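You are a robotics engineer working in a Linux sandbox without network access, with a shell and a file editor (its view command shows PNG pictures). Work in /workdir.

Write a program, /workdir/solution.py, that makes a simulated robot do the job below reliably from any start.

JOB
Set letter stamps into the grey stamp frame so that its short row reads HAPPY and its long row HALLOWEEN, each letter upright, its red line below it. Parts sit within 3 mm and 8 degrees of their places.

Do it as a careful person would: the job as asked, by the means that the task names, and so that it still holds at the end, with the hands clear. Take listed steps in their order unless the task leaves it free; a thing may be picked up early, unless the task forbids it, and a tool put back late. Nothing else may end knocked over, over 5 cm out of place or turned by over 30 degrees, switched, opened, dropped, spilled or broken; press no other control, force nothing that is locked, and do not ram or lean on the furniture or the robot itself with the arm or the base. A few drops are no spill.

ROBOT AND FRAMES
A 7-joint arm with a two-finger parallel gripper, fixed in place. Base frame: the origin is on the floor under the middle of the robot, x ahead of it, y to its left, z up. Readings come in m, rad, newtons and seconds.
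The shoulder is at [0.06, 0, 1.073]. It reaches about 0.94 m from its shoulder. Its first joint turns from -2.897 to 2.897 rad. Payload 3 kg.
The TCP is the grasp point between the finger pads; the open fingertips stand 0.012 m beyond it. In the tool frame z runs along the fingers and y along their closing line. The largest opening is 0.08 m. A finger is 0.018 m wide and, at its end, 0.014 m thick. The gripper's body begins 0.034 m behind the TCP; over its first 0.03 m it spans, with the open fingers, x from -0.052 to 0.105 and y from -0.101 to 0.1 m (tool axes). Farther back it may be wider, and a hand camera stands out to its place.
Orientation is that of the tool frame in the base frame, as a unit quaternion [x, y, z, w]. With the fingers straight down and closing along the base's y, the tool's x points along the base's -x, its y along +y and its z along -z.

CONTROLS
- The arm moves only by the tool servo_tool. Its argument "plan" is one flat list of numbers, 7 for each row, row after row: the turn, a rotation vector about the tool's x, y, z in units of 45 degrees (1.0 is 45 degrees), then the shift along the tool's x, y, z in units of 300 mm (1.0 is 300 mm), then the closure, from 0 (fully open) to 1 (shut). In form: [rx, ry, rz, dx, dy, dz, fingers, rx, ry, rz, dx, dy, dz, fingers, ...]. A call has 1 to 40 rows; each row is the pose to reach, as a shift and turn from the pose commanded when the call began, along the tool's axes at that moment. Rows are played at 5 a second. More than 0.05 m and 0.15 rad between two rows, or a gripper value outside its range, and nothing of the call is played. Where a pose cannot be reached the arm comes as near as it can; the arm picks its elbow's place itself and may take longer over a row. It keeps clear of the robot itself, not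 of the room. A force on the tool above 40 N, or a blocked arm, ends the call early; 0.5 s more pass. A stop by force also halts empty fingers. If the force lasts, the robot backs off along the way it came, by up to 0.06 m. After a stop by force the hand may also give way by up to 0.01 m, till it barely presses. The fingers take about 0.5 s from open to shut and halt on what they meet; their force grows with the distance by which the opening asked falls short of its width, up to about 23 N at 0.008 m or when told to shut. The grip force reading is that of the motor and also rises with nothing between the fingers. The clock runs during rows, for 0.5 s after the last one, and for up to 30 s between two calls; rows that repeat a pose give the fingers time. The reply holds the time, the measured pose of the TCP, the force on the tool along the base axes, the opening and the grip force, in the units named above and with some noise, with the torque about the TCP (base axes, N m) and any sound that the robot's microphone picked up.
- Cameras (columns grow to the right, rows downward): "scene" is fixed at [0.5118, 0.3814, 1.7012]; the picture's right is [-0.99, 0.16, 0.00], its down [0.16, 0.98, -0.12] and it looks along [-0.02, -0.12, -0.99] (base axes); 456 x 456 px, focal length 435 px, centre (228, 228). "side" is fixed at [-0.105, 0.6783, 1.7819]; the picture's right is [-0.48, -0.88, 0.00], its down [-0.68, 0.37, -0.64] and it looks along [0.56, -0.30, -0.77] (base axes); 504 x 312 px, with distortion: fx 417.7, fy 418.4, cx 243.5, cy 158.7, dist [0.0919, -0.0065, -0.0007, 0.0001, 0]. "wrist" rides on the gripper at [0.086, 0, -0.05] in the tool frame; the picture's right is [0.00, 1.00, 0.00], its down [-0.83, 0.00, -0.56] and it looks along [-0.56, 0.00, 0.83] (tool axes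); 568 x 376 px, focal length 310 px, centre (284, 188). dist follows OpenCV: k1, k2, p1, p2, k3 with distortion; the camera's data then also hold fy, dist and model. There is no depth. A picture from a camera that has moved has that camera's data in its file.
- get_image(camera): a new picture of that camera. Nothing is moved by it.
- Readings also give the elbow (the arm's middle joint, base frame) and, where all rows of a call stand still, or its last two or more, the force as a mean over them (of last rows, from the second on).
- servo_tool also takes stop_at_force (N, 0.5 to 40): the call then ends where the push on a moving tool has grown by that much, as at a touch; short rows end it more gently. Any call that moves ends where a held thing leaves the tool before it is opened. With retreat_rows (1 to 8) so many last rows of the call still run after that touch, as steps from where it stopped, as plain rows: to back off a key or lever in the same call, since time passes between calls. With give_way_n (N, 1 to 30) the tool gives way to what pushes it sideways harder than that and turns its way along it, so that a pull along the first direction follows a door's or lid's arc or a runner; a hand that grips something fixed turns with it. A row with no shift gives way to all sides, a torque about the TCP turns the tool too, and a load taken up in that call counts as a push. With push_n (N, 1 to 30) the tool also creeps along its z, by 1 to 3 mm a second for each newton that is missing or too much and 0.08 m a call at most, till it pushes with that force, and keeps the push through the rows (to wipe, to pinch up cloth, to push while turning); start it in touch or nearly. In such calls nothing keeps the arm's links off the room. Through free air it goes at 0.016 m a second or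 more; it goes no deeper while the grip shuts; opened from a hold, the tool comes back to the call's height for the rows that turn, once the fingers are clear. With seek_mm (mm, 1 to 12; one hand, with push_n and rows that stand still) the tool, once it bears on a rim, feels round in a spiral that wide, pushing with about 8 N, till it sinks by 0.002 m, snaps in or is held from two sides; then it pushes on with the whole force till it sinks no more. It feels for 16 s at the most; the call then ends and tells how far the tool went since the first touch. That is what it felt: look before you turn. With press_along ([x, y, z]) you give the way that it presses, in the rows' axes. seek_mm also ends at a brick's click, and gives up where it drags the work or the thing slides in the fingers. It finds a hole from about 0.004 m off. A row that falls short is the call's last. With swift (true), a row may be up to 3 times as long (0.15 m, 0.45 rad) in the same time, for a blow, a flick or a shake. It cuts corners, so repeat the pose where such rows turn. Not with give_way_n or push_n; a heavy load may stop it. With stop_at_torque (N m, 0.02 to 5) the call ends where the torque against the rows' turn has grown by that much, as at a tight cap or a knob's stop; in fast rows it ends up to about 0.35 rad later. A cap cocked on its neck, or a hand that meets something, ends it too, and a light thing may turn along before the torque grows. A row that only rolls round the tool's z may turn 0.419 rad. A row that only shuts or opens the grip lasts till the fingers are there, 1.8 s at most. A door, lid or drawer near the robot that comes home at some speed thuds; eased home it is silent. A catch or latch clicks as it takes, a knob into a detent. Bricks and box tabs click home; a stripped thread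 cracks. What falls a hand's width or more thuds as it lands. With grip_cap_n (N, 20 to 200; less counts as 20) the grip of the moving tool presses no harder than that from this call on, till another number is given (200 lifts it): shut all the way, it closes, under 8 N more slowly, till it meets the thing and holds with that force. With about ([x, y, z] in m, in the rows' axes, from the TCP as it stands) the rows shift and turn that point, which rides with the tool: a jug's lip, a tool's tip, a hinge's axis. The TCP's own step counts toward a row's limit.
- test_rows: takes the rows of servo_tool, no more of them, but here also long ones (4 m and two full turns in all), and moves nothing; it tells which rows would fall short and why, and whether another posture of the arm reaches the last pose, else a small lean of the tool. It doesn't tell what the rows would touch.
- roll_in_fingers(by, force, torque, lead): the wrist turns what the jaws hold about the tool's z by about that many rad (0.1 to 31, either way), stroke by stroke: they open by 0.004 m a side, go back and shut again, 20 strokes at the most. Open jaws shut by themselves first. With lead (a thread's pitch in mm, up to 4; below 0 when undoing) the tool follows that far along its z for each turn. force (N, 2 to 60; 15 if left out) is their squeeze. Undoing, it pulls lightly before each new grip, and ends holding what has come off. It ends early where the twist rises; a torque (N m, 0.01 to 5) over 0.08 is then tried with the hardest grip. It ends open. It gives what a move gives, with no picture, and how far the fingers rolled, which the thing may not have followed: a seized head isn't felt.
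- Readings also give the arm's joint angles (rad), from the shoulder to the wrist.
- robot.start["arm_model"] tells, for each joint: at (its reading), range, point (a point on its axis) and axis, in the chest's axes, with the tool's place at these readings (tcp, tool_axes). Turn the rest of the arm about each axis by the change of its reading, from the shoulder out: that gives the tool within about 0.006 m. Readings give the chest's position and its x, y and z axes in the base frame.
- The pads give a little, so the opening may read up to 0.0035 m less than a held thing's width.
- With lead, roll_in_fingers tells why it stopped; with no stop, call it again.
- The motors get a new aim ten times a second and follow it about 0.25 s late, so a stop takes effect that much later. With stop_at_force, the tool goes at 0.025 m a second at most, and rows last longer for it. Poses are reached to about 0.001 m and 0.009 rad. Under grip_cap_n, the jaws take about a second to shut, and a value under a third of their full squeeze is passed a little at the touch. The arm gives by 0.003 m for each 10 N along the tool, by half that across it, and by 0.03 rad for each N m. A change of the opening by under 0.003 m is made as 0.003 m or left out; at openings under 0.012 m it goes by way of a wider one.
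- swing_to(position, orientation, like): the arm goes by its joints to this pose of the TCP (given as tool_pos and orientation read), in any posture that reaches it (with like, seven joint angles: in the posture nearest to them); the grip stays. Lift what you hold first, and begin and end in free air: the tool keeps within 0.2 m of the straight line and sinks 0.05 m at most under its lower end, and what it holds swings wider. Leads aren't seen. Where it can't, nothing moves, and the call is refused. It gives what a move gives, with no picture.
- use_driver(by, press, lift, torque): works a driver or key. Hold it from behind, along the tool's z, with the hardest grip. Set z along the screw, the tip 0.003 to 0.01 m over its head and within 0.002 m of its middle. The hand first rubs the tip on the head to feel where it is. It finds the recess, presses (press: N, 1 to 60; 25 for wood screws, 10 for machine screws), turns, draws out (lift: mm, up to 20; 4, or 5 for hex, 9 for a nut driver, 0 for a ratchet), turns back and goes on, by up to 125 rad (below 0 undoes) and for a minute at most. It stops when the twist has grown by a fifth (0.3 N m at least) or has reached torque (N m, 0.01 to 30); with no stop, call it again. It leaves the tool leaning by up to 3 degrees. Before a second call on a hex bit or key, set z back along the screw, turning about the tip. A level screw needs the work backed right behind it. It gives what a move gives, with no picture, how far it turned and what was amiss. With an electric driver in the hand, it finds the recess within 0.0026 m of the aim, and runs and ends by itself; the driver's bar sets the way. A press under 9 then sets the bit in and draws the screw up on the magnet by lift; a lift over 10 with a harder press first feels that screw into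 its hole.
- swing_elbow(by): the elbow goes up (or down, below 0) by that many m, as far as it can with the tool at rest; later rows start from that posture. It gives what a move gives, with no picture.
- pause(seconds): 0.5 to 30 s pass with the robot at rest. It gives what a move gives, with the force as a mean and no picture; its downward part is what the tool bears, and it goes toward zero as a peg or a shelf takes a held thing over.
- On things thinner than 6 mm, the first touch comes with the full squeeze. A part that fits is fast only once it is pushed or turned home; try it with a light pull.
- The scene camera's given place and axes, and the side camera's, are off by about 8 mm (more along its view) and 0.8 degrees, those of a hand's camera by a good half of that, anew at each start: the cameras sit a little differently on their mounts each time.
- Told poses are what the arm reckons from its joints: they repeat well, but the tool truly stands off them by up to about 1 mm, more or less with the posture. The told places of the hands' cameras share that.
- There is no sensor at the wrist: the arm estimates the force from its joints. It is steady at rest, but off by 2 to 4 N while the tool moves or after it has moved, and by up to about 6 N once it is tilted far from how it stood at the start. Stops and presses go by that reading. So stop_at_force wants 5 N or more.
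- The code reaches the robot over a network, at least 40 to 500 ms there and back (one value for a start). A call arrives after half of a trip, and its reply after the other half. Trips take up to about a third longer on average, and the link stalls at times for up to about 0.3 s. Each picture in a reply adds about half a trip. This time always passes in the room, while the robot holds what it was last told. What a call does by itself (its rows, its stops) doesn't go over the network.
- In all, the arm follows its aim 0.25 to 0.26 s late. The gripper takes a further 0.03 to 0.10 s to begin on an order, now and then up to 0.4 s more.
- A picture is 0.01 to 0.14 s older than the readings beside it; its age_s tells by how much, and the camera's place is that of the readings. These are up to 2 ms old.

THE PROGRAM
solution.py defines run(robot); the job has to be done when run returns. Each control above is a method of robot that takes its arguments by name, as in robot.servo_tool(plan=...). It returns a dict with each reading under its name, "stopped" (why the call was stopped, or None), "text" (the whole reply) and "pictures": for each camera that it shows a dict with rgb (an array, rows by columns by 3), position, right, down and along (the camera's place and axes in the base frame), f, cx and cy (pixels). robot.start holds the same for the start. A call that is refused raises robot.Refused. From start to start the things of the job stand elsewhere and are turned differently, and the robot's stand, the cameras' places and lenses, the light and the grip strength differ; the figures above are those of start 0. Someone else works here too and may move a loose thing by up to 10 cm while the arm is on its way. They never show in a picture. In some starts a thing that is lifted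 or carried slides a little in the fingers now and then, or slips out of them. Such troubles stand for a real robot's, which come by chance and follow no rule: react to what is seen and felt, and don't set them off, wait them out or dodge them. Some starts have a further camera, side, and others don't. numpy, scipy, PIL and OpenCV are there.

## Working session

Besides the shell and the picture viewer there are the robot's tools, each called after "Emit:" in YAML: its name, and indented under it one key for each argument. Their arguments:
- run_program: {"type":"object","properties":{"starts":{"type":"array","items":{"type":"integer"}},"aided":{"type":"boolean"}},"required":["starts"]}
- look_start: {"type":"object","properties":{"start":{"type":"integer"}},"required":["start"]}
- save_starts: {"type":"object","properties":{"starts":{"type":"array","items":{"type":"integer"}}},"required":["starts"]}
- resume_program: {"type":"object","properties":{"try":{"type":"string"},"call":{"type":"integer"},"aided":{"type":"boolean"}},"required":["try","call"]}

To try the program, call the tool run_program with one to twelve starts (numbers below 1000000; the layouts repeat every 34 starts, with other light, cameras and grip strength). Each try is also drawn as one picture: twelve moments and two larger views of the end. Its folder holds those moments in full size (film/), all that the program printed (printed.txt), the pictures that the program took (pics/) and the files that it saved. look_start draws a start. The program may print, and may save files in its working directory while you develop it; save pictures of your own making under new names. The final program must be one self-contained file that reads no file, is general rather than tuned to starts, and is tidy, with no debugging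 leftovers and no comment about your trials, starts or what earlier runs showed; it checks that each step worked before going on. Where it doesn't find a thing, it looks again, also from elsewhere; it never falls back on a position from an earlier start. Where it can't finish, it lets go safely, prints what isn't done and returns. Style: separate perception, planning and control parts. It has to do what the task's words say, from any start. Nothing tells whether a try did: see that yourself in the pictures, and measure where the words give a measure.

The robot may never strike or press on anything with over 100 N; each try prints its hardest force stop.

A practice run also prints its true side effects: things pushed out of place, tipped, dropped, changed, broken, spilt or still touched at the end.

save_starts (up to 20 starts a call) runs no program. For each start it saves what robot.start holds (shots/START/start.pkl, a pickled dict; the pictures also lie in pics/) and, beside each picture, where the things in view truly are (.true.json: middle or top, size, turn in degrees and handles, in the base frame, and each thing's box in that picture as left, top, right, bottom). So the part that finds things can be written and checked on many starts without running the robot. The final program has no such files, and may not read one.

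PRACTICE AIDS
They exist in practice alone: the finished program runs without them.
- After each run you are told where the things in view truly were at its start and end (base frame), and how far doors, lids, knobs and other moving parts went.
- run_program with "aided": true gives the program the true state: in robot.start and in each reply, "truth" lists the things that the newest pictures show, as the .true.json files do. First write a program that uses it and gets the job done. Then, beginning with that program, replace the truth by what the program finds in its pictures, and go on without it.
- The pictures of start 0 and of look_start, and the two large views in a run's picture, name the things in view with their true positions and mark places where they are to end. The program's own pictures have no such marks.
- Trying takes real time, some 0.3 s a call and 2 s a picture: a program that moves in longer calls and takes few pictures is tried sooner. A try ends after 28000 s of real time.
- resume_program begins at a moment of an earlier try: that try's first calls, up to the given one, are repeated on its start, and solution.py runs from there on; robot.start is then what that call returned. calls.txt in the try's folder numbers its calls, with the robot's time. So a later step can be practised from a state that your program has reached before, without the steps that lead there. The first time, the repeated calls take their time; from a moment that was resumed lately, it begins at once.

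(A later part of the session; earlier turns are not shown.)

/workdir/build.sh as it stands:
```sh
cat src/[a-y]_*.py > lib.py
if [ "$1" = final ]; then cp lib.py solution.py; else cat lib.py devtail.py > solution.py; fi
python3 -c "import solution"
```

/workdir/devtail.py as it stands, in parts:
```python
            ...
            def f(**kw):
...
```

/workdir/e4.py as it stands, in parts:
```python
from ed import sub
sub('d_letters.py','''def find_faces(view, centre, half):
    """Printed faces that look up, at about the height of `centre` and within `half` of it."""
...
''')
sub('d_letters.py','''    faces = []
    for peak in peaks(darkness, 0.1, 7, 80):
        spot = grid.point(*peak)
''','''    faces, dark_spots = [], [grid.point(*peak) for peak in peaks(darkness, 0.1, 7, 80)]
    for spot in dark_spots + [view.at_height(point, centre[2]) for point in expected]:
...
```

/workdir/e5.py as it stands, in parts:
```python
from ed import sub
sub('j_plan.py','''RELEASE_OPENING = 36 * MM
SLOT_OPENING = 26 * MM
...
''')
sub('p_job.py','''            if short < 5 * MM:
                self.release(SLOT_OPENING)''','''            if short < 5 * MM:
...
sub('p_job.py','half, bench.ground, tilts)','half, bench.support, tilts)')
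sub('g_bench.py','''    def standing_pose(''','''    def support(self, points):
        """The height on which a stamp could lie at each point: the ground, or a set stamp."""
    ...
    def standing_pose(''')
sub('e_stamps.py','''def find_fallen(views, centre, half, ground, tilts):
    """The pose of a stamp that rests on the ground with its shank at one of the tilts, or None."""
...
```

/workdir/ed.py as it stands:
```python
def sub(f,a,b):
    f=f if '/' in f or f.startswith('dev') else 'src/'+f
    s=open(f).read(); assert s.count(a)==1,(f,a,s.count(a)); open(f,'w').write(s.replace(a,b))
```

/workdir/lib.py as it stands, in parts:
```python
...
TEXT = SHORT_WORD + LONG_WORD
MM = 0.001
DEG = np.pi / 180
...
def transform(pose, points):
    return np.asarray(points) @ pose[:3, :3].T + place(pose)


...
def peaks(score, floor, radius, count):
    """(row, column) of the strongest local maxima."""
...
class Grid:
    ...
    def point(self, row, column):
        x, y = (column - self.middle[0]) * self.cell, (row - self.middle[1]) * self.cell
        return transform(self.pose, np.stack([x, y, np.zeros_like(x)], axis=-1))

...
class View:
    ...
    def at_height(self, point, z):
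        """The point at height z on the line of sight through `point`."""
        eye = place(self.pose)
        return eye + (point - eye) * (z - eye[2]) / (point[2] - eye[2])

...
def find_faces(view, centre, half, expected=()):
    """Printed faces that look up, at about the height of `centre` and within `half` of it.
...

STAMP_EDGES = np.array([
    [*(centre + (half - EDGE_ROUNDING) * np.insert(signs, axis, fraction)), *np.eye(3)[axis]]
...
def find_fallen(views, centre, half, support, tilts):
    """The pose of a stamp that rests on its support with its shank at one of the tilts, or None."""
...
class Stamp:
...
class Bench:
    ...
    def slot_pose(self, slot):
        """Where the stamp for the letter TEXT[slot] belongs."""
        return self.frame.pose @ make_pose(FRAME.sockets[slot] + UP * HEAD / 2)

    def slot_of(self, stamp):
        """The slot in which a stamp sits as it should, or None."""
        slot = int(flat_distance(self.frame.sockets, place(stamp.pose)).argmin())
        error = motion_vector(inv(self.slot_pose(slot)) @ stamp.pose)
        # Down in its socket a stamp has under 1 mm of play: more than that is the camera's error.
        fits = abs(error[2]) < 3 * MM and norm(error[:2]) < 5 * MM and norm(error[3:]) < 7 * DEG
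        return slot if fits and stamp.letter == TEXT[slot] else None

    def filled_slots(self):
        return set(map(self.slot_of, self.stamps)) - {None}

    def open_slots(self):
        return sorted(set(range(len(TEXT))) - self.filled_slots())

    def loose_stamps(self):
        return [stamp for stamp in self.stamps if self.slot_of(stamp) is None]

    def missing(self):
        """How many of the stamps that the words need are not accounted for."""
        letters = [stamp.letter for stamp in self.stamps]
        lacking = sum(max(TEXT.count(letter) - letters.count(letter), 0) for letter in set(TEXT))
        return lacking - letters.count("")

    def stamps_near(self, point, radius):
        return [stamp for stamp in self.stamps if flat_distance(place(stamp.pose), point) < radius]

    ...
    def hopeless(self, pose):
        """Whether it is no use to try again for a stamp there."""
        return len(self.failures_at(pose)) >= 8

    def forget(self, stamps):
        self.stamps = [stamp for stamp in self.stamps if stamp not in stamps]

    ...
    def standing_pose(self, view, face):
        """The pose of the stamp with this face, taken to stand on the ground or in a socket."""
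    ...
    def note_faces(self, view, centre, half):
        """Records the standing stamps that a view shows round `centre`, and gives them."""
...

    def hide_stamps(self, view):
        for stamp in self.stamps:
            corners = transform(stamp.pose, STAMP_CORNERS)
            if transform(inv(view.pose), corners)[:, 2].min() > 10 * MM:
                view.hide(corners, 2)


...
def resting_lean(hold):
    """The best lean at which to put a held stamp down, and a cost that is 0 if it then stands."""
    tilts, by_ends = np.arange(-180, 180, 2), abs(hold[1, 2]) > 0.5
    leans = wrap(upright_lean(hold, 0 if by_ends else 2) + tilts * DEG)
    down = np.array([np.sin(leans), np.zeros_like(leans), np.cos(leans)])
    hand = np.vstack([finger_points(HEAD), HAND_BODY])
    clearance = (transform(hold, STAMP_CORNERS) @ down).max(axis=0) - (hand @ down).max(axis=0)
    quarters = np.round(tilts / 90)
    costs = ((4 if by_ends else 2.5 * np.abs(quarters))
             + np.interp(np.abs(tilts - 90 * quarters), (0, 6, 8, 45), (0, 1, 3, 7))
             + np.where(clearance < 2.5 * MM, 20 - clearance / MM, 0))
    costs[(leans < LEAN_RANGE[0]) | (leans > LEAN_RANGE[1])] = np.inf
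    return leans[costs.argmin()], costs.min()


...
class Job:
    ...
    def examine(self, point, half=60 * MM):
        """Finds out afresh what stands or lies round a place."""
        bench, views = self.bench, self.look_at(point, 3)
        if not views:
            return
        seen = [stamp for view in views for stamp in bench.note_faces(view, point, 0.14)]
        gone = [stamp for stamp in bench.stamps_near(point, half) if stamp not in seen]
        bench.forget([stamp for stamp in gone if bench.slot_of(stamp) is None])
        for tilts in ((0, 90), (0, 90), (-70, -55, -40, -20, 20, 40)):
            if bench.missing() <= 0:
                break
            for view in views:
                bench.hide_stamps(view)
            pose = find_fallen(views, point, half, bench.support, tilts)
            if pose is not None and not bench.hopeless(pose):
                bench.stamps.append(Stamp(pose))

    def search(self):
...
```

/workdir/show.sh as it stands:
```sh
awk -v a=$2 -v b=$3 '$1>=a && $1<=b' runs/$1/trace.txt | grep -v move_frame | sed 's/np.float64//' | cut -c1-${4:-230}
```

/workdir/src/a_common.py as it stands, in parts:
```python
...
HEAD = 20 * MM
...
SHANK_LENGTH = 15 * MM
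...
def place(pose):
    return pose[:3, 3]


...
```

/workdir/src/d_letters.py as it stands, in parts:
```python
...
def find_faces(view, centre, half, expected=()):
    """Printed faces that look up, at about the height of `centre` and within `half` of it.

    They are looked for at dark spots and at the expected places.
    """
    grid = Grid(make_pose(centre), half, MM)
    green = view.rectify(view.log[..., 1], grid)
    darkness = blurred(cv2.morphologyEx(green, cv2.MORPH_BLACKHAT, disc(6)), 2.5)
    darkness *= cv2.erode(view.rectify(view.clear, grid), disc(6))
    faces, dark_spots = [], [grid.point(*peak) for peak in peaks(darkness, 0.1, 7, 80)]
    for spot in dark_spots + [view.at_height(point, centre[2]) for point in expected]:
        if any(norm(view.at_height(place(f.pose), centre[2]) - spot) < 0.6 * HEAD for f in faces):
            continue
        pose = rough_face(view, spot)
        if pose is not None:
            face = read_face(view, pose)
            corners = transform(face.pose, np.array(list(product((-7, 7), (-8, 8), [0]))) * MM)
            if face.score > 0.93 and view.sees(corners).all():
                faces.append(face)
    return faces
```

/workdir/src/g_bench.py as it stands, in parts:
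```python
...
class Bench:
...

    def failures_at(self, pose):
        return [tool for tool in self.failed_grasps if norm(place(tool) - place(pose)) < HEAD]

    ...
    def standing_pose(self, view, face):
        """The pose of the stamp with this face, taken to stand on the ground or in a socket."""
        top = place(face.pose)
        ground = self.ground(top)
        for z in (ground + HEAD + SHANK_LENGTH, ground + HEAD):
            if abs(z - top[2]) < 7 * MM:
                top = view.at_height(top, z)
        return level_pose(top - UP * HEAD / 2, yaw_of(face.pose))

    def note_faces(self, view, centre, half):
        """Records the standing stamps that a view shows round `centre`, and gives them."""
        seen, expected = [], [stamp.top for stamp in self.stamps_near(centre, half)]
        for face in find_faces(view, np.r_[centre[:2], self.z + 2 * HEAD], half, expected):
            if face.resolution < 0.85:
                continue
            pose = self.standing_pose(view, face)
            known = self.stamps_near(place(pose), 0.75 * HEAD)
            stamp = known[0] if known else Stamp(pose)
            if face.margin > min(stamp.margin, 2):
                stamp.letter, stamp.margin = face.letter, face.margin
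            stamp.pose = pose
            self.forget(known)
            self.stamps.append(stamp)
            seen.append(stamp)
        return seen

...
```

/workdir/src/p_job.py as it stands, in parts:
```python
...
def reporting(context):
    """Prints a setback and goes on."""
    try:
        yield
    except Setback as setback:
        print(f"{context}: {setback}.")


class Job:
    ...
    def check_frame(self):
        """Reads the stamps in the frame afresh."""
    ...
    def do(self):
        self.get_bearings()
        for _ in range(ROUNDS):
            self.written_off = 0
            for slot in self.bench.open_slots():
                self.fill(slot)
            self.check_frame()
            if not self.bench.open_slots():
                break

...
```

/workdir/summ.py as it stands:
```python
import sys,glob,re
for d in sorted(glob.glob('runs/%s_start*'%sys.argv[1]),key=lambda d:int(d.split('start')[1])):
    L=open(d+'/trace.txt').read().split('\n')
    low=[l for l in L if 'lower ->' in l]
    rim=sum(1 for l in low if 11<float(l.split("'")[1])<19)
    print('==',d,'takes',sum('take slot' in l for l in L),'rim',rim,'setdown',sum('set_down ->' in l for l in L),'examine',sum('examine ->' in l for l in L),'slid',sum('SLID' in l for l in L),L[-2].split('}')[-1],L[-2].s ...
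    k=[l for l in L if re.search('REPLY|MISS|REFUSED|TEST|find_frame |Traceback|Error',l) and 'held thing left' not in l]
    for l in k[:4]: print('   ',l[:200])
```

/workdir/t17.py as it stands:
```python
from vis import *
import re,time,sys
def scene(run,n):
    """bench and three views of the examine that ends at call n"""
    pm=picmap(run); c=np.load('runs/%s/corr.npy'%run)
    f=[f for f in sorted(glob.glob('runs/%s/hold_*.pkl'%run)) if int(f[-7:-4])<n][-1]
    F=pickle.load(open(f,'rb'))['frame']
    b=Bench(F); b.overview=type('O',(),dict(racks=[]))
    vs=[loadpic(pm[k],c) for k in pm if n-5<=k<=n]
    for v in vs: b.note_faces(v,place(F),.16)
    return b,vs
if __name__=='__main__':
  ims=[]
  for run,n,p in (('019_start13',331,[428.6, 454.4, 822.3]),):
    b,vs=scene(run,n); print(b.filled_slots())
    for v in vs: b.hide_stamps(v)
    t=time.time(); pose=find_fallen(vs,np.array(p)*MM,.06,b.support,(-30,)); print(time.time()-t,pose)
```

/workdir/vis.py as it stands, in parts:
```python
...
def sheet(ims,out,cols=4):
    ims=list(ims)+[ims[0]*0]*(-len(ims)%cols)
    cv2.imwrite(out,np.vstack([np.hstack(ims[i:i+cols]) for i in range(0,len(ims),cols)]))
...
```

```bash
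cd /workdir && cat > e6.py <<'E'
from ed import sub
sub('j_plan.py',"(4 if by_ends else 2.5 * np.abs(quarters))","(4 if by_ends else 2.5 * quarters ** 2)")
sub('g_bench.py','''    def hide_stamps(self, view):
        for stamp in self.stamps:
''','''    def hide_stamps(self, view, seen):
        """Masks the known stamps, but for set ones that weren't seen and may lie under another."""
        for stamp in self.loose_stamps() + seen:
''')
sub('p_job.py','''        seen = [stamp for view in views for stamp in bench.note_faces(view, point, 0.14)]
        gone = [stamp for stamp in bench.stamps_near(point, half) if stamp not in seen]
        bench.forget([stamp for stamp in gone if bench.slot_of(stamp) is None])
        for tilts in ((0, 90), (0, 90), (-70, -55, -40, -20, 20, 40)):
            if bench.missing() <= 0:
                break
            for view in views:
                bench.hide_stamps(view)
            pose = find_fallen(views, point, half, bench.support, tilts)
            if pose is not None and not bench.hopeless(pose):
                bench.stamps.append(Stamp(pose))
''','''        sightings = [bench.note_faces(view, point, 0.14) for view in views]
        gone = set(bench.stamps_near(point, half)).difference(*sightings)
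        bench.forget(gone.intersection(bench.loose_stamps()))
        for tilts in (FLAT_TILTS, LEANING_TILTS):
            for _ in range(min(bench.missing(), 2)):
                for view, seen in zip(views, sightings):
                    bench.hide_stamps(view, seen)
                pose = find_fallen(views, point, half, bench.support, tilts)
                if pose is None or bench.hopeless(pose):
                    break
                bench.stamps.append(Stamp(pose))
''')
sub('e_stamps.py','''STAMP_EDGES = np.array([''','''# by how many degrees the shank of a fallen stamp may point upward
FLAT_TILTS, LEANING_TILTS = (0, 90), (-75, -60, -45, -30, -15, 20, 40, 60)
STAMP_EDGES = np.array([''')
E
python3 e6.py; sh build.sh; cat > t18.py <<'E'
from t17 import *
import lib
fs=lib.fit_stamp; last=[0]
def fs2(*a): r=fs(*a); last[0]=r; return r
lib.fit_stamp=fs2
for run in sys.argv[1:]:
  L=open('runs/%s/trace.txt'%run).read().split('\n'); k=0; done=set(); slot=0
  for i,l in enumerate(L):
    if 'take slot' in l: slot=int(l.split('take slot')[1].split()[0])
    if 'insert -> True' in l: done.add(slot)
    if 'slipped out' in l: k=1
    if 'examine ->' in l and k:
        k=0
        if 'find_fallen' not in L[i-1]: continue
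        n=int(l.split()[0]); e=eval(l.split('->')[1]); b,vs=scene(run,n); p=np.array(e[0])*MM
        for s in done-b.filled_slots(): b.stamps.append(Stamp(b.slot_pose(s),TEXT[s]))
        for v,seen in [(v,b.note_faces(v,p,.14)) for v in vs]: b.hide_stamps(v,seen)
        out=[]
        for T in (FLAT_TILTS,LEANING_TILTS):
            find_fallen(vs,p,.06,b.support,T); P,f=last[0]; out.append('%.2f %s t%.0f'%(f,np.round(transform(P,[0,0,-.0075])*1000),np.arccos(P[2,2])/DEG))
        print(run,n,out,[(np.round(np.array(t[1])*1000).tolist(),t[3]) for t in e[3] if t[3]>3],'old',L[i-1].split("'")[1])
E
(python3 t18.py 019_start12 019_start13 018_start12 018_start23 018_start30 > o1.txt & python3 t18.py 019_start16 019_start30 018_start31 018_start32 018_start33 > o2.txt; wait); cat o1.txt o2.txt
```

```text
019_start12 129 ['0.80 [471. 325. 766.] t90', '0.80 [471. 325. 766.] t89'] [([471.0, 324.0, 766.0], 90)] old 0.83
019_start12 175 ['0.83 [442. 397. 766.] t89', '0.82 [442. 397. 766.] t90'] [([442.0, 397.0, 766.0], 90)] old 0.86
019_start12 237 ['0.73 [456. 324. 773.] t180', '0.56 [456. 324. 775.] t167'] [([456.0, 324.0, 773.0], 180)] old 0.76
019_start12 431 ['0.70 [479. 338. 766.] t88', '0.70 [479. 338. 766.] t88'] [([447.0, 226.0, 758.0], 179)] old 0.81
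019_start13 139 ['0.81 [470. 390. 766.] t90', '0.83 [470. 390. 766.] t90'] [([469.0, 391.0, 766.0], 90)] old 0.80
019_start13 217 ['0.68 [468. 379. 766.] t90', '0.66 [468. 379. 766.] t88'] [([468.0, 380.0, 766.0], 90)] old 0.81
019_start13 331 ['0.75 [439. 466. 781.] t66', '0.52 [438. 470. 772.] t9'] [([439.0, 467.0, 781.0], 59)] old 0.38
018_start12 190 ['0.81 [441. 403. 766.] t93', '0.47 [374. 471. 778.] t27'] [([441.0, 402.0, 766.0], 90)] old 0.79
018_start23 223 ['0.33 [428. 412. 772.] t173', '0.54 [342. 488. 767.] t43'] [([315.0, 336.0, 750.0], 90)] old 0.35
018_start30 176 ['0.60 [394. 476. 767.] t86', '0.63 [395. 476. 768.] t88'] [([395.0, 477.0, 766.0], 90)] old 0.81
019_start16 155 ['0.77 [456. 454. 766.] t89', '0.77 [456. 454. 766.] t89'] [([454.0, 453.0, 766.0], 90)] old 0.78
019_start16 201 ['0.79 [450. 457. 766.] t90', '0.77 [450. 457. 766.] t89'] [([449.0, 456.0, 766.0], 90)] old 0.81
019_start16 261 ['0.60 [449. 399. 772.] t178', '0.34 [453. 402. 774.] t11'] [] old 0.63
019_start16 377 ['0.56 [510. 372. 766.] t89', '0.26 [505. 379. 771.] t21'] [([509.0, 372.0, 766.0], 90)] old 0.56
019_start30 144 ['0.63 [483. 479. 774.] t179', '0.48 [482. 476. 769.] t63'] [] old 0.69
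019_start30 232 ['0.80 [449. 468. 767.] t89', '0.80 [449. 468. 767.] t89'] [([450.0, 469.0, 766.0], 90)] old 0.87
019_start30 290 ['0.69 [429. 493. 767.] t89', '0.67 [429. 493. 767.] t89'] [([431.0, 494.0, 766.0], 90)] old 0.69
019_start30 342 ['0.60 [520. 424. 767.] t90', '0.61 [520. 424. 767.] t90'] [([412.0, 345.0, 750.0], 90), ([521.0, 425.0, 766.0], 90)] old 0.87
018_start31 84 ['0.48 [634. 227. 765.] t168', '0.17 [552. 298. 758.] t142'] [([626.0, 232.0, 772.0], 90)] old 0.77
018_start31 292 ['0.79 [600. 386. 750.] t91', '0.81 [600. 386. 750.] t91'] [([598.0, 386.0, 750.0], 90)] old 0.74
018_start31 356 ['0.76 [541. 350. 767.] t90', '0.74 [541. 350. 767.] t91'] [([541.0, 351.0, 766.0], 90)] old 0.66
018_start32 76 ['0.69 [581. 375. 750.] t87', '0.29 [629. 460. 776.] t54'] [([579.0, 373.0, 750.0], 90)] old 0.39
018_start32 177 ['0.62 [671. 414. 765.] t89', '0.61 [671. 414. 765.] t89'] [([670.0, 413.0, 766.0], 90), ([579.0, 373.0, 750.0], 90)] old 0.80
018_start32 235 ['0.73 [635. 407. 765.] t91', '0.72 [635. 407. 765.] t90'] [([579.0, 373.0, 750.0], 90), ([635.0, 406.0, 766.0], 90)] old 0.81
018_start33 104 ['0.76 [502. 451. 765.] t89', '0.74 [502. 451. 765.] t89'] [([502.0, 451.0, 766.0], 90)] old 0.83
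```

```bash
cd /workdir && f(){ sh show.sh $1 $2 $3 175 | grep "PRINT\|DROP\|find_fallen\|examine\|take slot\|set_down\|insert\|overview" | sed 's/array//; s/(-70, -55, -40, -20, 20, 40)/T/'; }; f 019_start16 253 320 | head -16; echo; f 019_start30 136 190 | head -16; f 018_start23 99 125;  python3 - <<'E'
from t17 import *
ims=[]
for run,n in (('019_start16',261),('019_start30',144),('018_start23',106)):
    b,vs=scene(run,n)
    ims+=[cv2.resize(v.rgb.astype(np.uint8)[30:230,160:410,::-1],None,fx=1.5,fy=1.5,interpolation=cv2.INTER_CUBIC) for v in vs]
    for v in vs: print(run,[(f.letter,round(float(f.score),3),np.round(transform(inv(b.frame.pose),place(f.pose))*1000).tolist()) for f in find_faces(v,np.r_[place(b.frame.pose)[:2],.78],.35) if b.slot_of(Stamp(b.standing_pose(v,f),f.letter)) is None and f.letter in 'WAP'])
sheet(ims,'v/o12.png',3)
E
```

```text
254 457s DROP at [-79.7, -13.3, 72.4]
255 458s PRINT At letter 6 (W) of HALLOWEEN: the stamp slipped out of the fingers.
261 469s   find_fallen -> ((0, 90), '0.63', [448.3, 398.6, 766.5], ([ 0.01,  0.03, -1.  ]))
261 469s   examine -> ([455.7, 402.6, 824.5], '?ABEEHHLLNOPPRSTWY', 0, [])
261 469s take slot 10 W r0.565 tw77 ln-0 z0.8090 sp237 op30 cost 0.00 [0.0, 0.0, 6.0] p-0.0
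266 484s PRINT At letter 6 (W) of HALLOWEEN: the W is not where it stood.
272 494s   find_fallen -> ((0, 90), '0.67', [448.2, 398.7, 766.8], ([ 0.01,  0.03, -1.  ]))
272 494s   examine -> ([454.7, 403.7, 812.2], '?ABEEHHLLNOPPRSTWY', 0, [])
272 494s take slot 10 W r0.566 tw77 ln-20 z0.8128 sp216 op30 cost 1.04 [-0.0, 0.0, 11.0] p-20.0
284 524s   insert -> True
292 537s   examine -> ([528.4, 325.9, 768.3], 'AABEEHHLLNOPPRSTWY', 0, [])
292 537s take slot 11 E r0.368 tw-29 ln-0 z0.7728 sp423 op30 cost 0.00 [-0.0, 0.0, 6.0] p-0.0
304 564s   insert -> True
306 566s take slot 13 N r0.622 tw-59 ln-0 z0.7818 sp177 op30 cost 0.22 [0.0, 0.0, 8.0] p-0.0
318 592s   insert -> True

137 254s DROP at [23.2, 23.6, 72.2]
138 255s PRINT At letter 2 (A) of HALLOWEEN: the stamp slipped out of the fingers.
144 266s   find_fallen -> ((0, 90), '0.69', [483.6, 480.3, 766.3], ([ 0.7 ,  0.71, -0.01]))
144 266s   examine -> ([476.8, 480.4, 821.1], '?AABEEHHLLNOPRSTWY', 0, [])
144 266s take slot 6 A r0.629 tw115 ln-0 z0.8016 sp172 op30 cost 0.00 [-0.0, 0.0, 6.0] p-0.0
149 279s PRINT At letter 2 (A) of HALLOWEEN: the A is not where it stood.
155 291s   find_fallen -> ((0, 90), '0.70', [483.5, 480.2, 766.5], ([ 0.71,  0.71, -0.01]))
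155 291s   examine -> ([474.9, 480.8, 809.2], '?AABEEHHLLNOPRSTWY', 0, [])
155 291s take slot 6 A r0.632 tw115 ln-20 z0.8047 sp193 op30 cost 0.54 [-0.0, 0.0, 6.0] p-20.0
160 303s PRINT At letter 2 (A) of HALLOWEEN: the A is not where it stood.
166 315s   find_fallen -> ((0, 90), '0.74', [483.7, 480.4, 766.4], ([-0.02, -0.  , -1.  ]))
166 315s   examine -> ([475.6, 480.6, 810.4], '?AABEEHHLLNOPRSTWY', 0, [])
166 315s take slot 6 A r0.635 tw116 ln20 z0.8112 sp133 op30 cost 1.24 [0.0, 0.0, 13.0] p20.0
177 344s   insert -> True
185 357s   examine -> ([372.3, 523.6, 767.1], 'AABEEHHLLNOPPRSTWY', 0, [])
185 357s take slot 7 L r0.540 tw-86 ln-0 z0.7706 sp256 op30 cost 0.00 [-0.0, 0.0, 6.0] p-0.0
99 182s DROP at [207.1, -32.7, 70.9]
100 183s PRINT At letter 4 (P) of HAPPY: the stamp slipped out of the fingers.
106 194s   examine -> ([569.2, 258.4, 821.9], 'AABEEHHLLNOPPRSTWY', 0, [])
106 194s take slot 3 P r0.571 tw108 ln-0 z0.7936 sp229 op30 cost 0.00 [0.0, 0.0, 6.0] p-0.0
111 202s PRINT At letter 4 (P) of HAPPY: the P is not where it stood.
117 212s   examine -> ([569.1, 258.0, 797.6], 'AABEEHHLLNOPPRSTWY', 0, [])
117 212s take slot 3 P r0.570 tw108 ln-20 z0.7932 sp244 op30 cost 0.57 [0.0, 0.0, 6.0] p-20.0
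019_start16 [('W', 0.989, [-81.0, -11.0, 54.0])]
019_start16 [('W', 0.989, [-80.0, -13.0, 55.0])]
019_start16 [('W', 0.988, [-81.0, -11.0, 55.0])]
019_start30 [('A', 0.989, [22.0, 21.0, 55.0])]
019_start30 [('A', 0.955, [17.0, 25.0, 50.0])]
019_start30 []
018_start23 [('W', 0.989, [141.0, -179.0, 19.0]), ('P', 0.994, [207.0, -34.0, 39.0])]
018_start23 [('P', 0.99, [206.0, -33.0, 40.0])]
018_start23 [('P', 0.99, [208.0, -35.0, 40.0])]
```

View /workdir/v/o12.png

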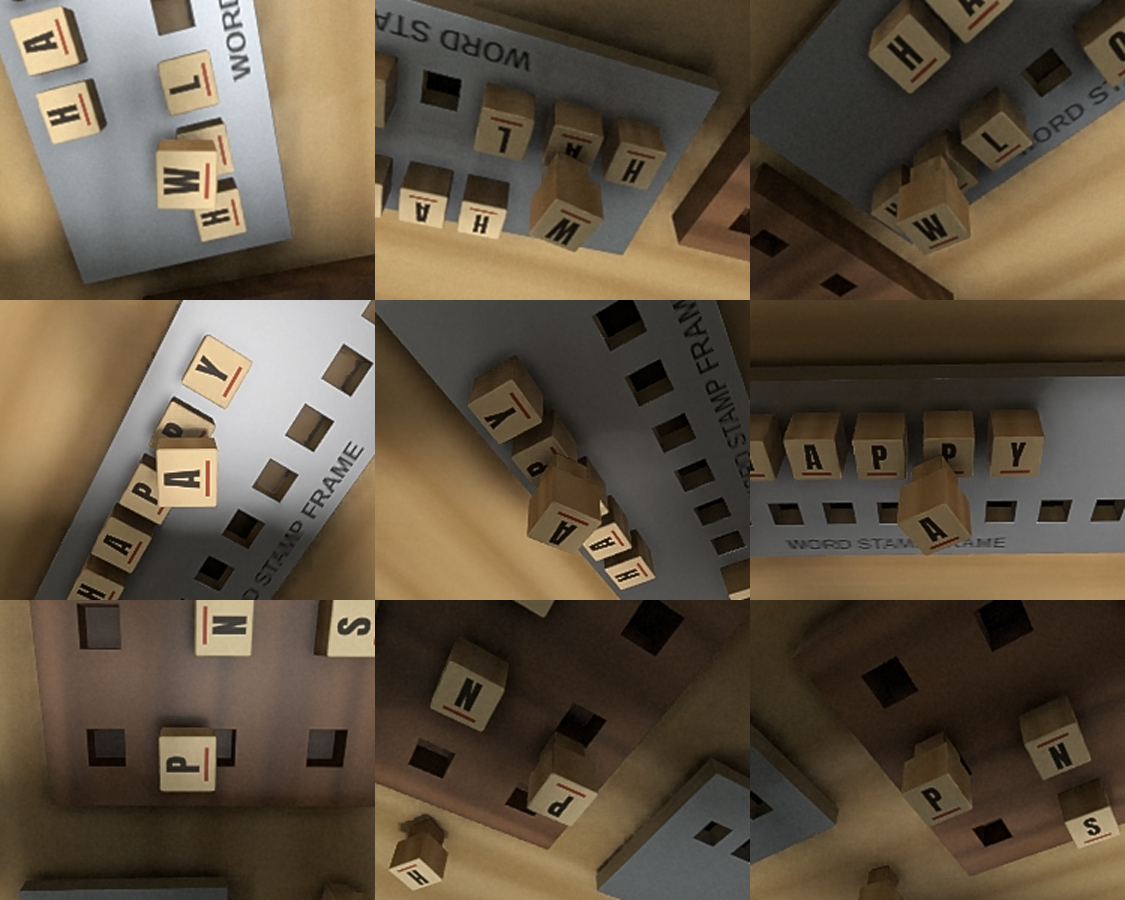

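```bash
cd /workdir && cat > e7.py <<'E'
from ed import sub
sub('d_letters.py','''    faces, dark_spots = [], [grid.point(*peak) for peak in peaks(darkness, 0.1, 7, 80)]
    for spot in dark_spots + [view.at_height(point, centre[2]) for point in expected]:
        if any(norm(view.at_height(place(f.pose), centre[2]) - spot) < 0.6 * HEAD for f in faces):
''','''    faces = []
    for spot in [grid.point(*peak) for peak in peaks(darkness, 0.1, 7, 80)] + list(expected):
        if any(norm(view.at_height(place(f.pose), spot[2]) - spot) < 0.6 * HEAD for f in faces):
''')
sub('g_bench.py','''            known = self.stamps_near(place(pose), 0.75 * HEAD)
''','''            known = self.stamps_at(pose)
''')
sub('g_bench.py','''    def failures_at(''','''    def stamps_at(self, pose):
        """The known stamps that leave no room for another with this pose."""
        return [stamp for stamp in self.stamps_near(place(pose), 0.75 * HEAD)
                if abs(stamp.pose[2, 3] - pose[2, 3]) < 0.85 * HEAD]

    def failures_at(''')
sub('g_bench.py','''        for z in (ground + HEAD + SHANK_LENGTH, ground + HEAD):
''','''        for z in ground + np.array([0, SHANK_LENGTH, SHANK_LENGTH + HEAD]) + HEAD:
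''')
sub('g_bench.py','''"""The pose of the stamp with this face, taken to stand on the ground or in a socket."""''','''"""The pose of the stamp with this face: in a socket, on the ground or on another stamp."""''')
sub('p_job.py','if pose is None or bench.hopeless(pose):','if pose is None or bench.stamps_at(pose) or bench.hopeless(pose):')
sub('p_job.py','''            self.check_frame()
            if not''','''            with reporting("At the check of the frame"):
                self.check_frame()
            if not''')
E
python3 e7.py; sh build.sh; sed -n '/def do/,/def withdraw/p' src/p_job.py
```

```text
    def do(self):
        self.get_bearings()
        for _ in range(ROUNDS):
            self.written_off = 0
            for slot in self.bench.open_slots():
                self.fill(slot)
            with reporting("At the check of the frame"):
                self.check_frame()
            if not self.bench.open_slots():
                break

    def withdraw(self):
```

```bash
cd /workdir && python3 - <<'E'
from ed import sub
sub('p_job.py','''                self.check_frame()
            if not self.bench.open_slots():
                break
''','''                self.check_frame()
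                if not self.bench.open_slots():
                    return
''')
E
sh build.sh
```

```text
(no output)
```

Emit:
run_program:
  starts: [1,15,20,22]
  aided: true

```text
start 1: the program ran to its end; ended at 1290 s after 552 calls; force stops 0; side effects: none; picture: runs/020_start1/film.png
truly, at the start (base frame, m): stamp frame middle [0.392, 0.489, 0.748], turned -47.0 degrees; letter h stamp middle [0.555, 0.556, 0.757], turned 161.0 degrees; letter a stamp middle [0.345, 0.687, 0.757], turned -105.0 degrees; letter p stamp middle [0.262, 0.752, 0.75], turned 153.0 degrees; letter p stamp middle [0.557, 0.257, 0.764], turned -45.0 degrees; letter y stamp middle [0.299, 0.721, 0.757], turned -62.0 degrees; letter h stamp middle [0.507, 0.584, 0.757], turned -101.0 degrees; letter a stamp middle [0.504, 0.179, 0.757], turned -106.0 degrees; letter l stamp middle [0.294, 0.464, 0.757], turned 77.0 degrees; letter l stamp middle [0.59, 0.291, 0.764], turned -45.0 degrees; letter o stamp middle [0.199, 0.646, 0.764], turned -48.0 degrees; letter w stamp middle [0.307, 0.396, 0.757], turned -26.0 degrees; letter e stamp middle [0.285, 0.78, 0.757], turned -24.0 degrees; letter e stamp middle [0.457, 0.563, 0.757], turned -134.0 degrees; letter n stamp middle [0.557, 0.324, 0.764], turned 135.0 degrees; letter s stamp middle [0.524, 0.291, 0.764], turned -45.0 degrees
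truly, at the end (base frame, m): stamp frame middle [0.392, 0.489, 0.748], turned -47.0 degrees; letter h stamp middle [0.304, 0.554, 0.758], turned -47.0 degrees; letter a stamp middle [0.322, 0.534, 0.758], turned -47.0 degrees; letter p stamp middle [0.431, 0.489, 0.758], turned -48.0 degrees; letter p stamp middle [0.412, 0.509, 0.758], turned -47.0 degrees; letter y stamp middle [0.45, 0.469, 0.758], turned -47.0 degrees; letter h stamp middle [0.376, 0.548, 0.758], turned -47.0 degrees; letter a stamp middle [0.394, 0.528, 0.758], turned -47.0 degrees; letter l stamp middle [0.359, 0.495, 0.758], turned -47.0 degrees; letter l stamp middle [0.341, 0.515, 0.758], turned -46.0 degrees; letter o stamp middle [0.378, 0.475, 0.758], turned -47.0 degrees; letter w stamp middle [0.396, 0.456, 0.758], turned -47.0 degrees; letter e stamp middle [0.433, 0.417, 0.758], turned -49.0 degrees; letter e stamp middle [0.415, 0.437, 0.758], turned -47.0 degrees; letter n stamp middle [0.453, 0.397, 0.758], turned -47.0 degrees; letter s stamp middle [0.523, 0.29, 0.764], turned -45.0 degrees
[151] At letter 2 (A) of HALLOWEEN: the A is not where it stood.
[208] At letter 3 (L) of HALLOWEEN: the stamp slipped out of the fingers.
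[261] At letter 5 (O) of HALLOWEEN: the stamp slipped out of the fingers.
[297] At letter 6 (W) of HALLOWEEN: the stamp slipped out of the fingers.
[330] At letter 6 (W) of HALLOWEEN: the stamp slipped out of the fingers.
[503] At letter 4 (L) of HALLOWEEN: the stamp slipped out of the fingers.
[550] Done: the frame reads HAPPY / HALLOWEEN.

start 15: the program ran to its end; ended at 821 s after 465 calls; force stops 0; side effects: none; picture: runs/020_start15/film.png
truly, at the start (base frame, m): stamp frame middle [0.407, 0.528, 0.748], turned -43.0 degrees; letter h stamp middle [0.326, 0.462, 0.757], turned -99.0 degrees; letter a stamp middle [0.267, 0.483, 0.757], turned 116.0 degrees; letter p stamp middle [0.147, 0.536, 0.757], turned 179.0 degrees; letter p stamp middle [0.559, 0.265, 0.764], turned -43.0 degrees; letter y stamp middle [0.42, 0.648, 0.757], turned 26.0 degrees; letter h stamp middle [0.41, 0.351, 0.757], turned -125.0 degrees; letter a stamp middle [0.747, 0.4, 0.757], turned -145.0 degrees; letter l stamp middle [0.318, 0.739, 0.75], turned -38.0 degrees; letter l stamp middle [0.592, 0.299, 0.764], turned -43.0 degrees; letter o stamp middle [0.218, 0.663, 0.764], turned -45.0 degrees; letter w stamp middle [0.694, 0.224, 0.757], turned -27.0 degrees; letter e stamp middle [0.394, 0.719, 0.757], turned -83.0 degrees; letter e stamp middle [0.617, 0.54, 0.757], turned -113.0 degrees; letter n stamp middle [0.557, 0.332, 0.764], turned 137.0 degrees; letter s stamp middle [0.525, 0.297, 0.764], turned -43.0 degrees
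truly, at the end (base frame, m): stamp frame middle [0.407, 0.528, 0.748], turned -43.0 degrees; letter h stamp middle [0.314, 0.586, 0.758], turned -42.0 degrees; letter a stamp middle [0.334, 0.568, 0.758], turned -43.0 degrees; letter p stamp middle [0.426, 0.549, 0.758], turned -43.0 degrees; letter p stamp middle [0.446, 0.53, 0.758], turned -44.0 degrees; letter y stamp middle [0.466, 0.512, 0.758], turned -43.0 degrees; letter h stamp middle [0.387, 0.585, 0.758], turned -43.0 degrees; letter a stamp middle [0.407, 0.567, 0.758], turned -43.0 degrees; letter l stamp middle [0.373, 0.531, 0.758], turned -43.0 degrees; letter l stamp middle [0.354, 0.55, 0.758], turned -43.0 degrees; letter o stamp middle [0.393, 0.513, 0.758], turned -43.0 degrees; letter w stamp middle [0.414, 0.494, 0.758], turned -43.0 degrees; letter e stamp middle [0.433, 0.477, 0.758], turned -43.0 degrees; letter e stamp middle [0.454, 0.458, 0.758], turned -43.0 degrees; letter n stamp middle [0.473, 0.44, 0.758], turned -43.0 degrees; letter s stamp middle [0.525, 0.297, 0.764], turned -43.0 degrees
[79] At letter 3 (P) of HAPPY: the P is not where it stood.
[232] At letter 6 (W) of HALLOWEEN: the stamp slipped out of the fingers.
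[292] At letter 9 (N) of HALLOWEEN: the stamp slipped out of the fingers.
[379] At letter 2 (A) of HALLOWEEN: the stamp slipped out of the fingers.
[425] At letter 7 (E) of HALLOWEEN: the stamp slipped out of the fingers.
[465] Done: the frame reads HAPPY / HALLOWEEN.

start 20: the program ran to its end; ended at 890 s after 462 calls; force stops 0; side effects: none; picture: runs/020_start20/film.png
truly, at the start (base frame, m): stamp frame middle [0.627, 0.023, 0.748], turned -84.0 degrees; letter h stamp middle [0.435, 0.225, 0.757], turned 25.0 degrees; letter a stamp middle [0.703, 0.267, 0.75], turned -152.0 degrees; letter p stamp middle [0.518, 0.054, 0.757], turned 71.0 degrees; letter p stamp middle [0.531, -0.255, 0.764], turned -91.0 degrees; letter y stamp middle [0.463, 0.145, 0.757], turned -149.0 degrees; letter h stamp middle [0.416, 0.069, 0.757], turned 36.0 degrees; letter a stamp middle [0.456, -0.337, 0.757], turned 36.0 degrees; letter l stamp middle [0.62, 0.312, 0.764], turned -90.0 degrees; letter l stamp middle [0.578, -0.255, 0.764], turned -91.0 degrees; letter o stamp middle [0.573, 0.265, 0.764], turned -90.0 degrees; letter w stamp middle [0.409, -0.249, 0.757], turned -16.0 degrees; letter e stamp middle [0.474, 0.278, 0.757], turned -76.0 degrees; letter e stamp middle [0.402, -0.078, 0.757], turned 147.0 degrees; letter n stamp middle [0.579, -0.208, 0.764], turned 89.0 degrees; letter s stamp middle [0.532, -0.208, 0.764], turned -91.0 degrees
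truly, at the end (base frame, m): stamp frame middle [0.627, 0.023, 0.748], turned -84.0 degrees; letter h stamp middle [0.65, 0.08, 0.758], turned -84.0 degrees; letter a stamp middle [0.599, 0.102, 0.758], turned -85.0 degrees; letter p stamp middle [0.658, 0.0, 0.758], turned -84.0 degrees; letter p stamp middle [0.655, 0.026, 0.758], turned -85.0 degrees; letter y stamp middle [0.661, -0.027, 0.758], turned -83.0 degrees; letter h stamp middle [0.596, 0.128, 0.758], turned -84.0 degrees; letter a stamp middle [0.653, 0.053, 0.758], turned -84.0 degrees; letter l stamp middle [0.604, 0.048, 0.758], turned -84.0 degrees; letter l stamp middle [0.602, 0.075, 0.758], turned -84.0 degrees; letter o stamp middle [0.608, 0.021, 0.758], turned -84.0 degrees; letter w stamp middle [0.61, -0.006, 0.758], turned -84.0 degrees; letter e stamp middle [0.616, -0.059, 0.758], turned -85.0 degrees; letter e stamp middle [0.613, -0.033, 0.758], turned -85.0 degrees; letter n stamp middle [0.619, -0.086, 0.758], turned -84.0 degrees; letter s stamp middle [0.532, -0.208, 0.764], turned -91.0 degrees
[179] At letter 4 (L) of HALLOWEEN: the stamp slipped out of the fingers.
[225] At letter 5 (O) of HALLOWEEN: the stamp slipped out of the fingers.
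[271] At letter 6 (W) of HALLOWEEN: the stamp slipped out of the fingers.
[384] At letter 8 (E) of HALLOWEEN: the stamp slipped out of the fingers.
[462] Done: the frame reads HAPPY / HALLOWEEN.

start 22: the program ran to its end; ended at 856 s after 416 calls; force stops 0; side effects: none; picture: runs/020_start22/film.png
truly, at the start (base frame, m): stamp frame middle [0.479, 0.515, 0.748], turned -45.0 degrees; letter h stamp middle [0.485, 0.644, 0.757], turned 80.0 degrees; letter a stamp middle [0.172, 0.624, 0.757], turned 101.0 degrees; letter p stamp middle [0.445, 0.666, 0.757], turned -81.0 degrees; letter p stamp middle [0.628, 0.257, 0.764], turned -45.0 degrees; letter y stamp middle [0.419, 0.71, 0.757], turned 10.0 degrees; letter h stamp middle [0.628, 0.551, 0.757], turned -104.0 degrees; letter a stamp middle [0.367, 0.39, 0.757], turned 16.0 degrees; letter l stamp middle [0.242, 0.754, 0.75], turned 40.0 degrees; letter l stamp middle [0.661, 0.291, 0.764], turned -45.0 degrees; letter o stamp middle [0.288, 0.663, 0.764], turned -45.0 degrees; letter w stamp middle [0.434, 0.428, 0.757], turned -99.0 degrees; letter e stamp middle [0.261, 0.548, 0.757], turned -116.0 degrees; letter e stamp middle [0.362, 0.513, 0.757], turned -121.0 degrees; letter n stamp middle [0.628, 0.324, 0.764], turned 135.0 degrees; letter s stamp middle [0.595, 0.291, 0.764], turned -45.0 degrees
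truly, at the end (base frame, m): stamp frame middle [0.479, 0.515, 0.748], turned -45.0 degrees; letter h stamp middle [0.389, 0.577, 0.758], turned -45.0 degrees; letter a stamp middle [0.48, 0.554, 0.758], turned -45.0 degrees; letter p stamp middle [0.519, 0.516, 0.758], turned -45.0 degrees; letter p stamp middle [0.499, 0.535, 0.758], turned -45.0 degrees; letter y stamp middle [0.538, 0.497, 0.758], turned -45.0 degrees; letter h stamp middle [0.461, 0.573, 0.758], turned -45.0 degrees; letter a stamp middle [0.408, 0.558, 0.758], turned -45.0 degrees; letter l stamp middle [0.447, 0.52, 0.758], turned -45.0 degrees; letter l stamp middle [0.427, 0.539, 0.758], turned -45.0 degrees; letter o stamp middle [0.465, 0.501, 0.758], turned -45.0 degrees; letter w stamp middle [0.484, 0.481, 0.758], turned -45.0 degrees; letter e stamp middle [0.503, 0.463, 0.758], turned -45.0 degrees; letter e stamp middle [0.523, 0.444, 0.758], turned -45.0 degrees; letter n stamp middle [0.542, 0.425, 0.758], turned -45.0 degrees; letter s stamp middle [0.595, 0.291, 0.764], turned -45.0 degrees
[81] At letter 2 (A) of HAPPY: the A is not where it stood.
[157] At letter 3 (L) of HALLOWEEN: the stamp slipped out of the fingers.
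[180] At letter 4 (L) of HALLOWEEN: the hand met something on its way down.
[190] At letter 4 (L) of HALLOWEEN: the hand met something on its way down.
[244] At letter 4 (L) of HALLOWEEN: the stamp slipped out of the fingers.
[291] At letter 6 (W) of HALLOWEEN: the stamp slipped out of the fingers.
[324] At letter 7 (E) of HALLOWEEN: the stamp slipped out of the fingers.
[416] Done: the frame reads HAPPY / HALLOWEEN.
```

```bash
cd /workdir && python3 summ.py 020; f(){ sh show.sh $1 $2 $3 165 | grep "PRINT\|DROP\|find_fallen\|examine\|take slot\|set_down\|insert\|overview" | sed 's/array//; s/(-75, -60, -45, -30, -15, 20, 40, 60)/T/'; }; f 020_start1 330 440 | head -32; f 020_start22 170 245; grep -n "get_image" runs/020_start22/calls.txt | head -2; tail -3 runs/020_start22/printed.txt
```

```text
== runs/020_start1 takes 30 rim 4 setdown 10 examine 12 slid 8  cpu 116 real 795 550 1290s
    23 43s   REFUSED swing_to it found no way there; nothing moved
    164 381s   REFUSED swing_to it found no way there; nothing moved
== runs/020_start15 takes 27 rim 1 setdown 8 examine 8 slid 0  cpu 93 real 546 465 821s
== runs/020_start20 takes 26 rim 0 setdown 8 examine 8 slid 6  cpu 88 real 559 462 890s
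== runs/020_start22 takes 23 rim 1 setdown 2 examine 12 slid 0  cpu 105 real 541 416 856s
330 780s PRINT At letter 6 (W) of HALLOWEEN: the stamp slipped out of the fingers.
336 793s   find_fallen -> ((0, 90), '0.64', [620.2, 498.0, 750.7], ([ 0.72, -0.69, -0.03]))
336 793s   find_fallen -> ((0, 90), '0.61', [525.6, 525.3, 750.7], ([ 0.77, -0.63,  0.1 ]))
336 793s   examine -> ([576.7, 540.1, 821.4], '???ABEEHHLNOPPRSTY', 0, [('a', [0.569, 0.163, 0.75], -105.0, 90), ('l', [0.615, 0.503, 0.75], 136.0, 90), ('w', [0.519
336 793s take slot 10 ? r0.750 tw95 ln30 z0.7576 sp27 op30 cost 2.19 [0.0, 0.0, 8.0] p-60.0
346 822s   set_down -> r0.748 tw90 ln-60 z0.7695 sp9
349 828s take slot 10 ? r0.546 tw147 ln30 z0.7593 sp153 op30 cost 2.49 [-0.0, 0.0, 11.0] p-60.0
359 859s   set_down -> r0.608 tw-89 ln-60 z0.7709 sp140
362 864s take slot 10 ? r0.702 tw-88 ln-0 z0.7567 sp94 op30 cost 3.70 [0.0, 0.0, 6.0] p90.0
372 889s   set_down -> r0.699 tw-90 ln-0 z0.7570 sp98
381 906s   find_fallen -> ((0, 90), '0.56', [542.4, 506.5, 751.3], ([ 0.71, -0.7 ,  0.11]))
381 906s   examine -> ([541.8, 507.3, 750.2], '?AABEEHHLLNOPPRSTY', 0, [('w', [0.535, 0.512, 0.75], -44.0, 90)])
381 906s take slot 10 ? r0.699 tw89 ln30 z0.7582 sp86 op30 cost 2.19 [0.0, 0.0, 8.0] p-60.0
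395 949s   set_down -> r0.748 tw89 ln-58 z0.7735 sp11
398 954s take slot 10 W r0.748 tw89 ln-0 z0.7711 sp51 op30 cost 0.00 [-0.0, 0.0, 6.0] p-0.0
410 979s   insert -> True
412 981s take slot 11 E r0.689 tw-9 ln-0 z0.7711 sp109 op30 cost 0.00 [0.0, 0.0, 6.0] p-0.0
424 1009s   insert -> True
426 1011s take slot 12 E r0.812 tw173 ln-10 z0.7710 sp19 op30 cost 1.46 [0.0, 0.0, 6.0] p-10.0
439 1038s   set_down -> r0.734 tw180 ln-10 z0.7719 sp95
175 364s   insert -> True
177 365s take slot 8 ? r0.781 tw53 ln5 z0.7609 sp27 op30 cost 4.33 [0.0, 0.0, 11.0] p85.3
180 373s PRINT At letter 4 (L) of HALLOWEEN: the hand met something on its way down.
187 387s   find_fallen -> ((0, 90), '0.60', [235.6, 760.3, 749.6], ([-0.64,  0.77,  0.06]))
187 387s   examine -> ([228.1, 769.1, 751.6], '?AABEEHHLNOPPRSTWY', 0, [('l', [0.242, 0.754, 0.75], 40.0, 90)])
187 387s take slot 8 ? r0.780 tw53 ln5 z0.7575 sp27 op30 cost 5.65 [-0.0, 0.0, 8.0] p95.0
190 400s PRINT At letter 4 (L) of HALLOWEEN: the hand met something on its way down.
197 413s   find_fallen -> ((0, 90), '0.66', [235.4, 760.3, 750.0], ([-0.65,  0.76,  0.09]))
197 413s   examine -> ([229.2, 768.0, 749.6], '?AABEEHHLNOPPRSTWY', 0, [('l', [0.242, 0.754, 0.75], 40.0, 90)])
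197 413s take slot 8 ? r0.778 tw54 ln-0 z0.7630 sp20 op30 cost 6.60 [-4.0, 0.0, 13.0] p90.0
207 442s   set_down -> r0.523 tw90 ln-0 z0.7628 sp271
216 458s   find_fallen -> ((0, 90), '0.66', [290.0, 470.5, 748.8], ([-0.88,  0.47, -0.01]))
216 458s   examine -> ([289.5, 470.0, 749.4], '?AABEEHHLNOPPRSTWY', 0, [('l', [0.297, 0.466, 0.75], 63.0, 90)])
216 458s take slot 8 ? r0.524 tw-92 ln30 z0.7560 sp251 op30 cost 2.72 [4.0, 0.0, 6.0] p-60.0
228 497s   set_down -> r0.538 tw89 ln-58 z0.7652 sp203
231 502s take slot 8 L r0.538 tw-1 ln-0 z0.7702 sp257 op30 cost 0.00 [-0.0, 0.0, 6.0] p-0.0
243 524s DROP at [-56.0, 1.0, 72.4]
244 525s PRINT At letter 4 (L) of HALLOWEEN: the stamp slipped out of the fingers.
1:1 0.2 s get_image
2:2 0.7 s get_image
[291] At letter 6 (W) of HALLOWEEN: the stamp slipped out of the fingers.
[324] At letter 7 (E) of HALLOWEEN: the stamp slipped out of the fingers.
[416] Done: the frame reads HAPPY / HALLOWEEN.
```

```bash
cd /workdir && python3 - <<'E'
import glob,re,numpy as np
from numpy import array
T=[];F=[]
for f in sorted(glob.glob('runs/01[3-9]*/trace.txt')+glob.glob('runs/02*/trace.txt')):
    L=open(f).read().split('\n')
    for i,l in enumerate(L):
        if 'find_fallen ->' in l:
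            try: t,fit,p,z=eval(l.split('->')[1])
            except Exception: continue
            ex=[x for x in L[i:i+5] if 'examine ->' in x]
            if not ex: continue
            tr=eval(ex[0].split('->')[1])[3]; c=np.array(p)-7.5*z
            d=min([np.linalg.norm(c-np.array(x[1])*1000) for x in tr if x[3]>5]+[999])
            (T if d<5 else F).append((float(fit),round(p[2]),f[5:-10],int(l.split()[0]),round(d),len(t)))
print('true on table',sorted(x[0] for x in T if x[1]<756)); print('true other',sorted(x[0] for x in T if x[1]>=756)[:8])
print(sorted(T)[:5]); print(len(F),sorted(F)[::-1][:26])
E
```

```text
true on table [0.48, 0.48, 0.53, 0.55, 0.56, 0.6, 0.61, 0.61, 0.62, 0.63, 0.64, 0.65, 0.65, 0.65, 0.66, 0.66, 0.66, 0.67, 0.69, 0.69, 0.71, 0.71, 0.71, 0.72, 0.72, 0.73, 0.73, 0.73, 0.73, 0.74, 0.75, 0.75, 0.75, 0.76, 0.76, 0.77, 0.78, 0.78, 0.78, 0.79, 0.79, 0.8, 0.8, 0.8, 0.8, 0.81, 0.82, 0.82, 0.82, 0.82, 0.82, 0.83, 0.83, 0.83, 0.83, 0.84, 0.87]
true other [0.36, 0.36, 0.41, 0.41, 0.56, 0.57, 0.58, 0.61]
[(0.36, 783, '019_start13', 331, 3, 2), (0.36, 783, '019_start13', 331, 3, 2), (0.41, 784, '019_start13', 390, 2, 2), (0.41, 784, '019_start13', 390, 2, 2), (0.48, 749, '016_start14', 222, 4, 2)]
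225 [(0.91, 766, '019_start12', 453, 117, 2), (0.9, 766, '019_start12', 443, 117, 2), (0.81, 767, '019_start12', 431, 116, 2), (0.74, 766, '019_start30', 166, 999, 2), (0.7, 766, '019_start30', 155, 999, 2), (0.69, 766, '019_start30', 144, 999, 2), (0.67, 767, '019_start16', 272, 999, 2), (0.63, 766, '019_start16', 261, 999, 2), (0.6, 800, '020_start15', 431, 999, 8), (0.58, 756, '019_start13', 645, 331, 2), (0.54, 764, '019_start13', 378, 57, 2), (0.5, 778, '019_start13', 702, 64, 6), (0.46, 769, '019_start13', 539, 353, 6), (0.46, 754, '019_start13', 603, 298, 6), (0.45, 750, '020_start22', 44, 218, 2), (0.44, 783, '020_start15', 431, 999, 2), (0.44, 775, '019_start13', 798, 353, 2), (0.44, 775, '019_start13', 798, 353, 2), (0.44, 775, '019_start13', 437, 59, 6), (0.44, 766, '019_start13', 702, 57, 2), (0.44, 766, '019_start13', 702, 57, 2), (0.43, 794, '019_start13', 431, 134, 6), (0.43, 765, '019_start13', 437, 58, 2), (0.43, 765, '019_start13', 437, 58, 2), (0.43, 763, '020_start1', 160, 9, 8), (0.43, 753, '020_start22', 44, 170, 8)]
```

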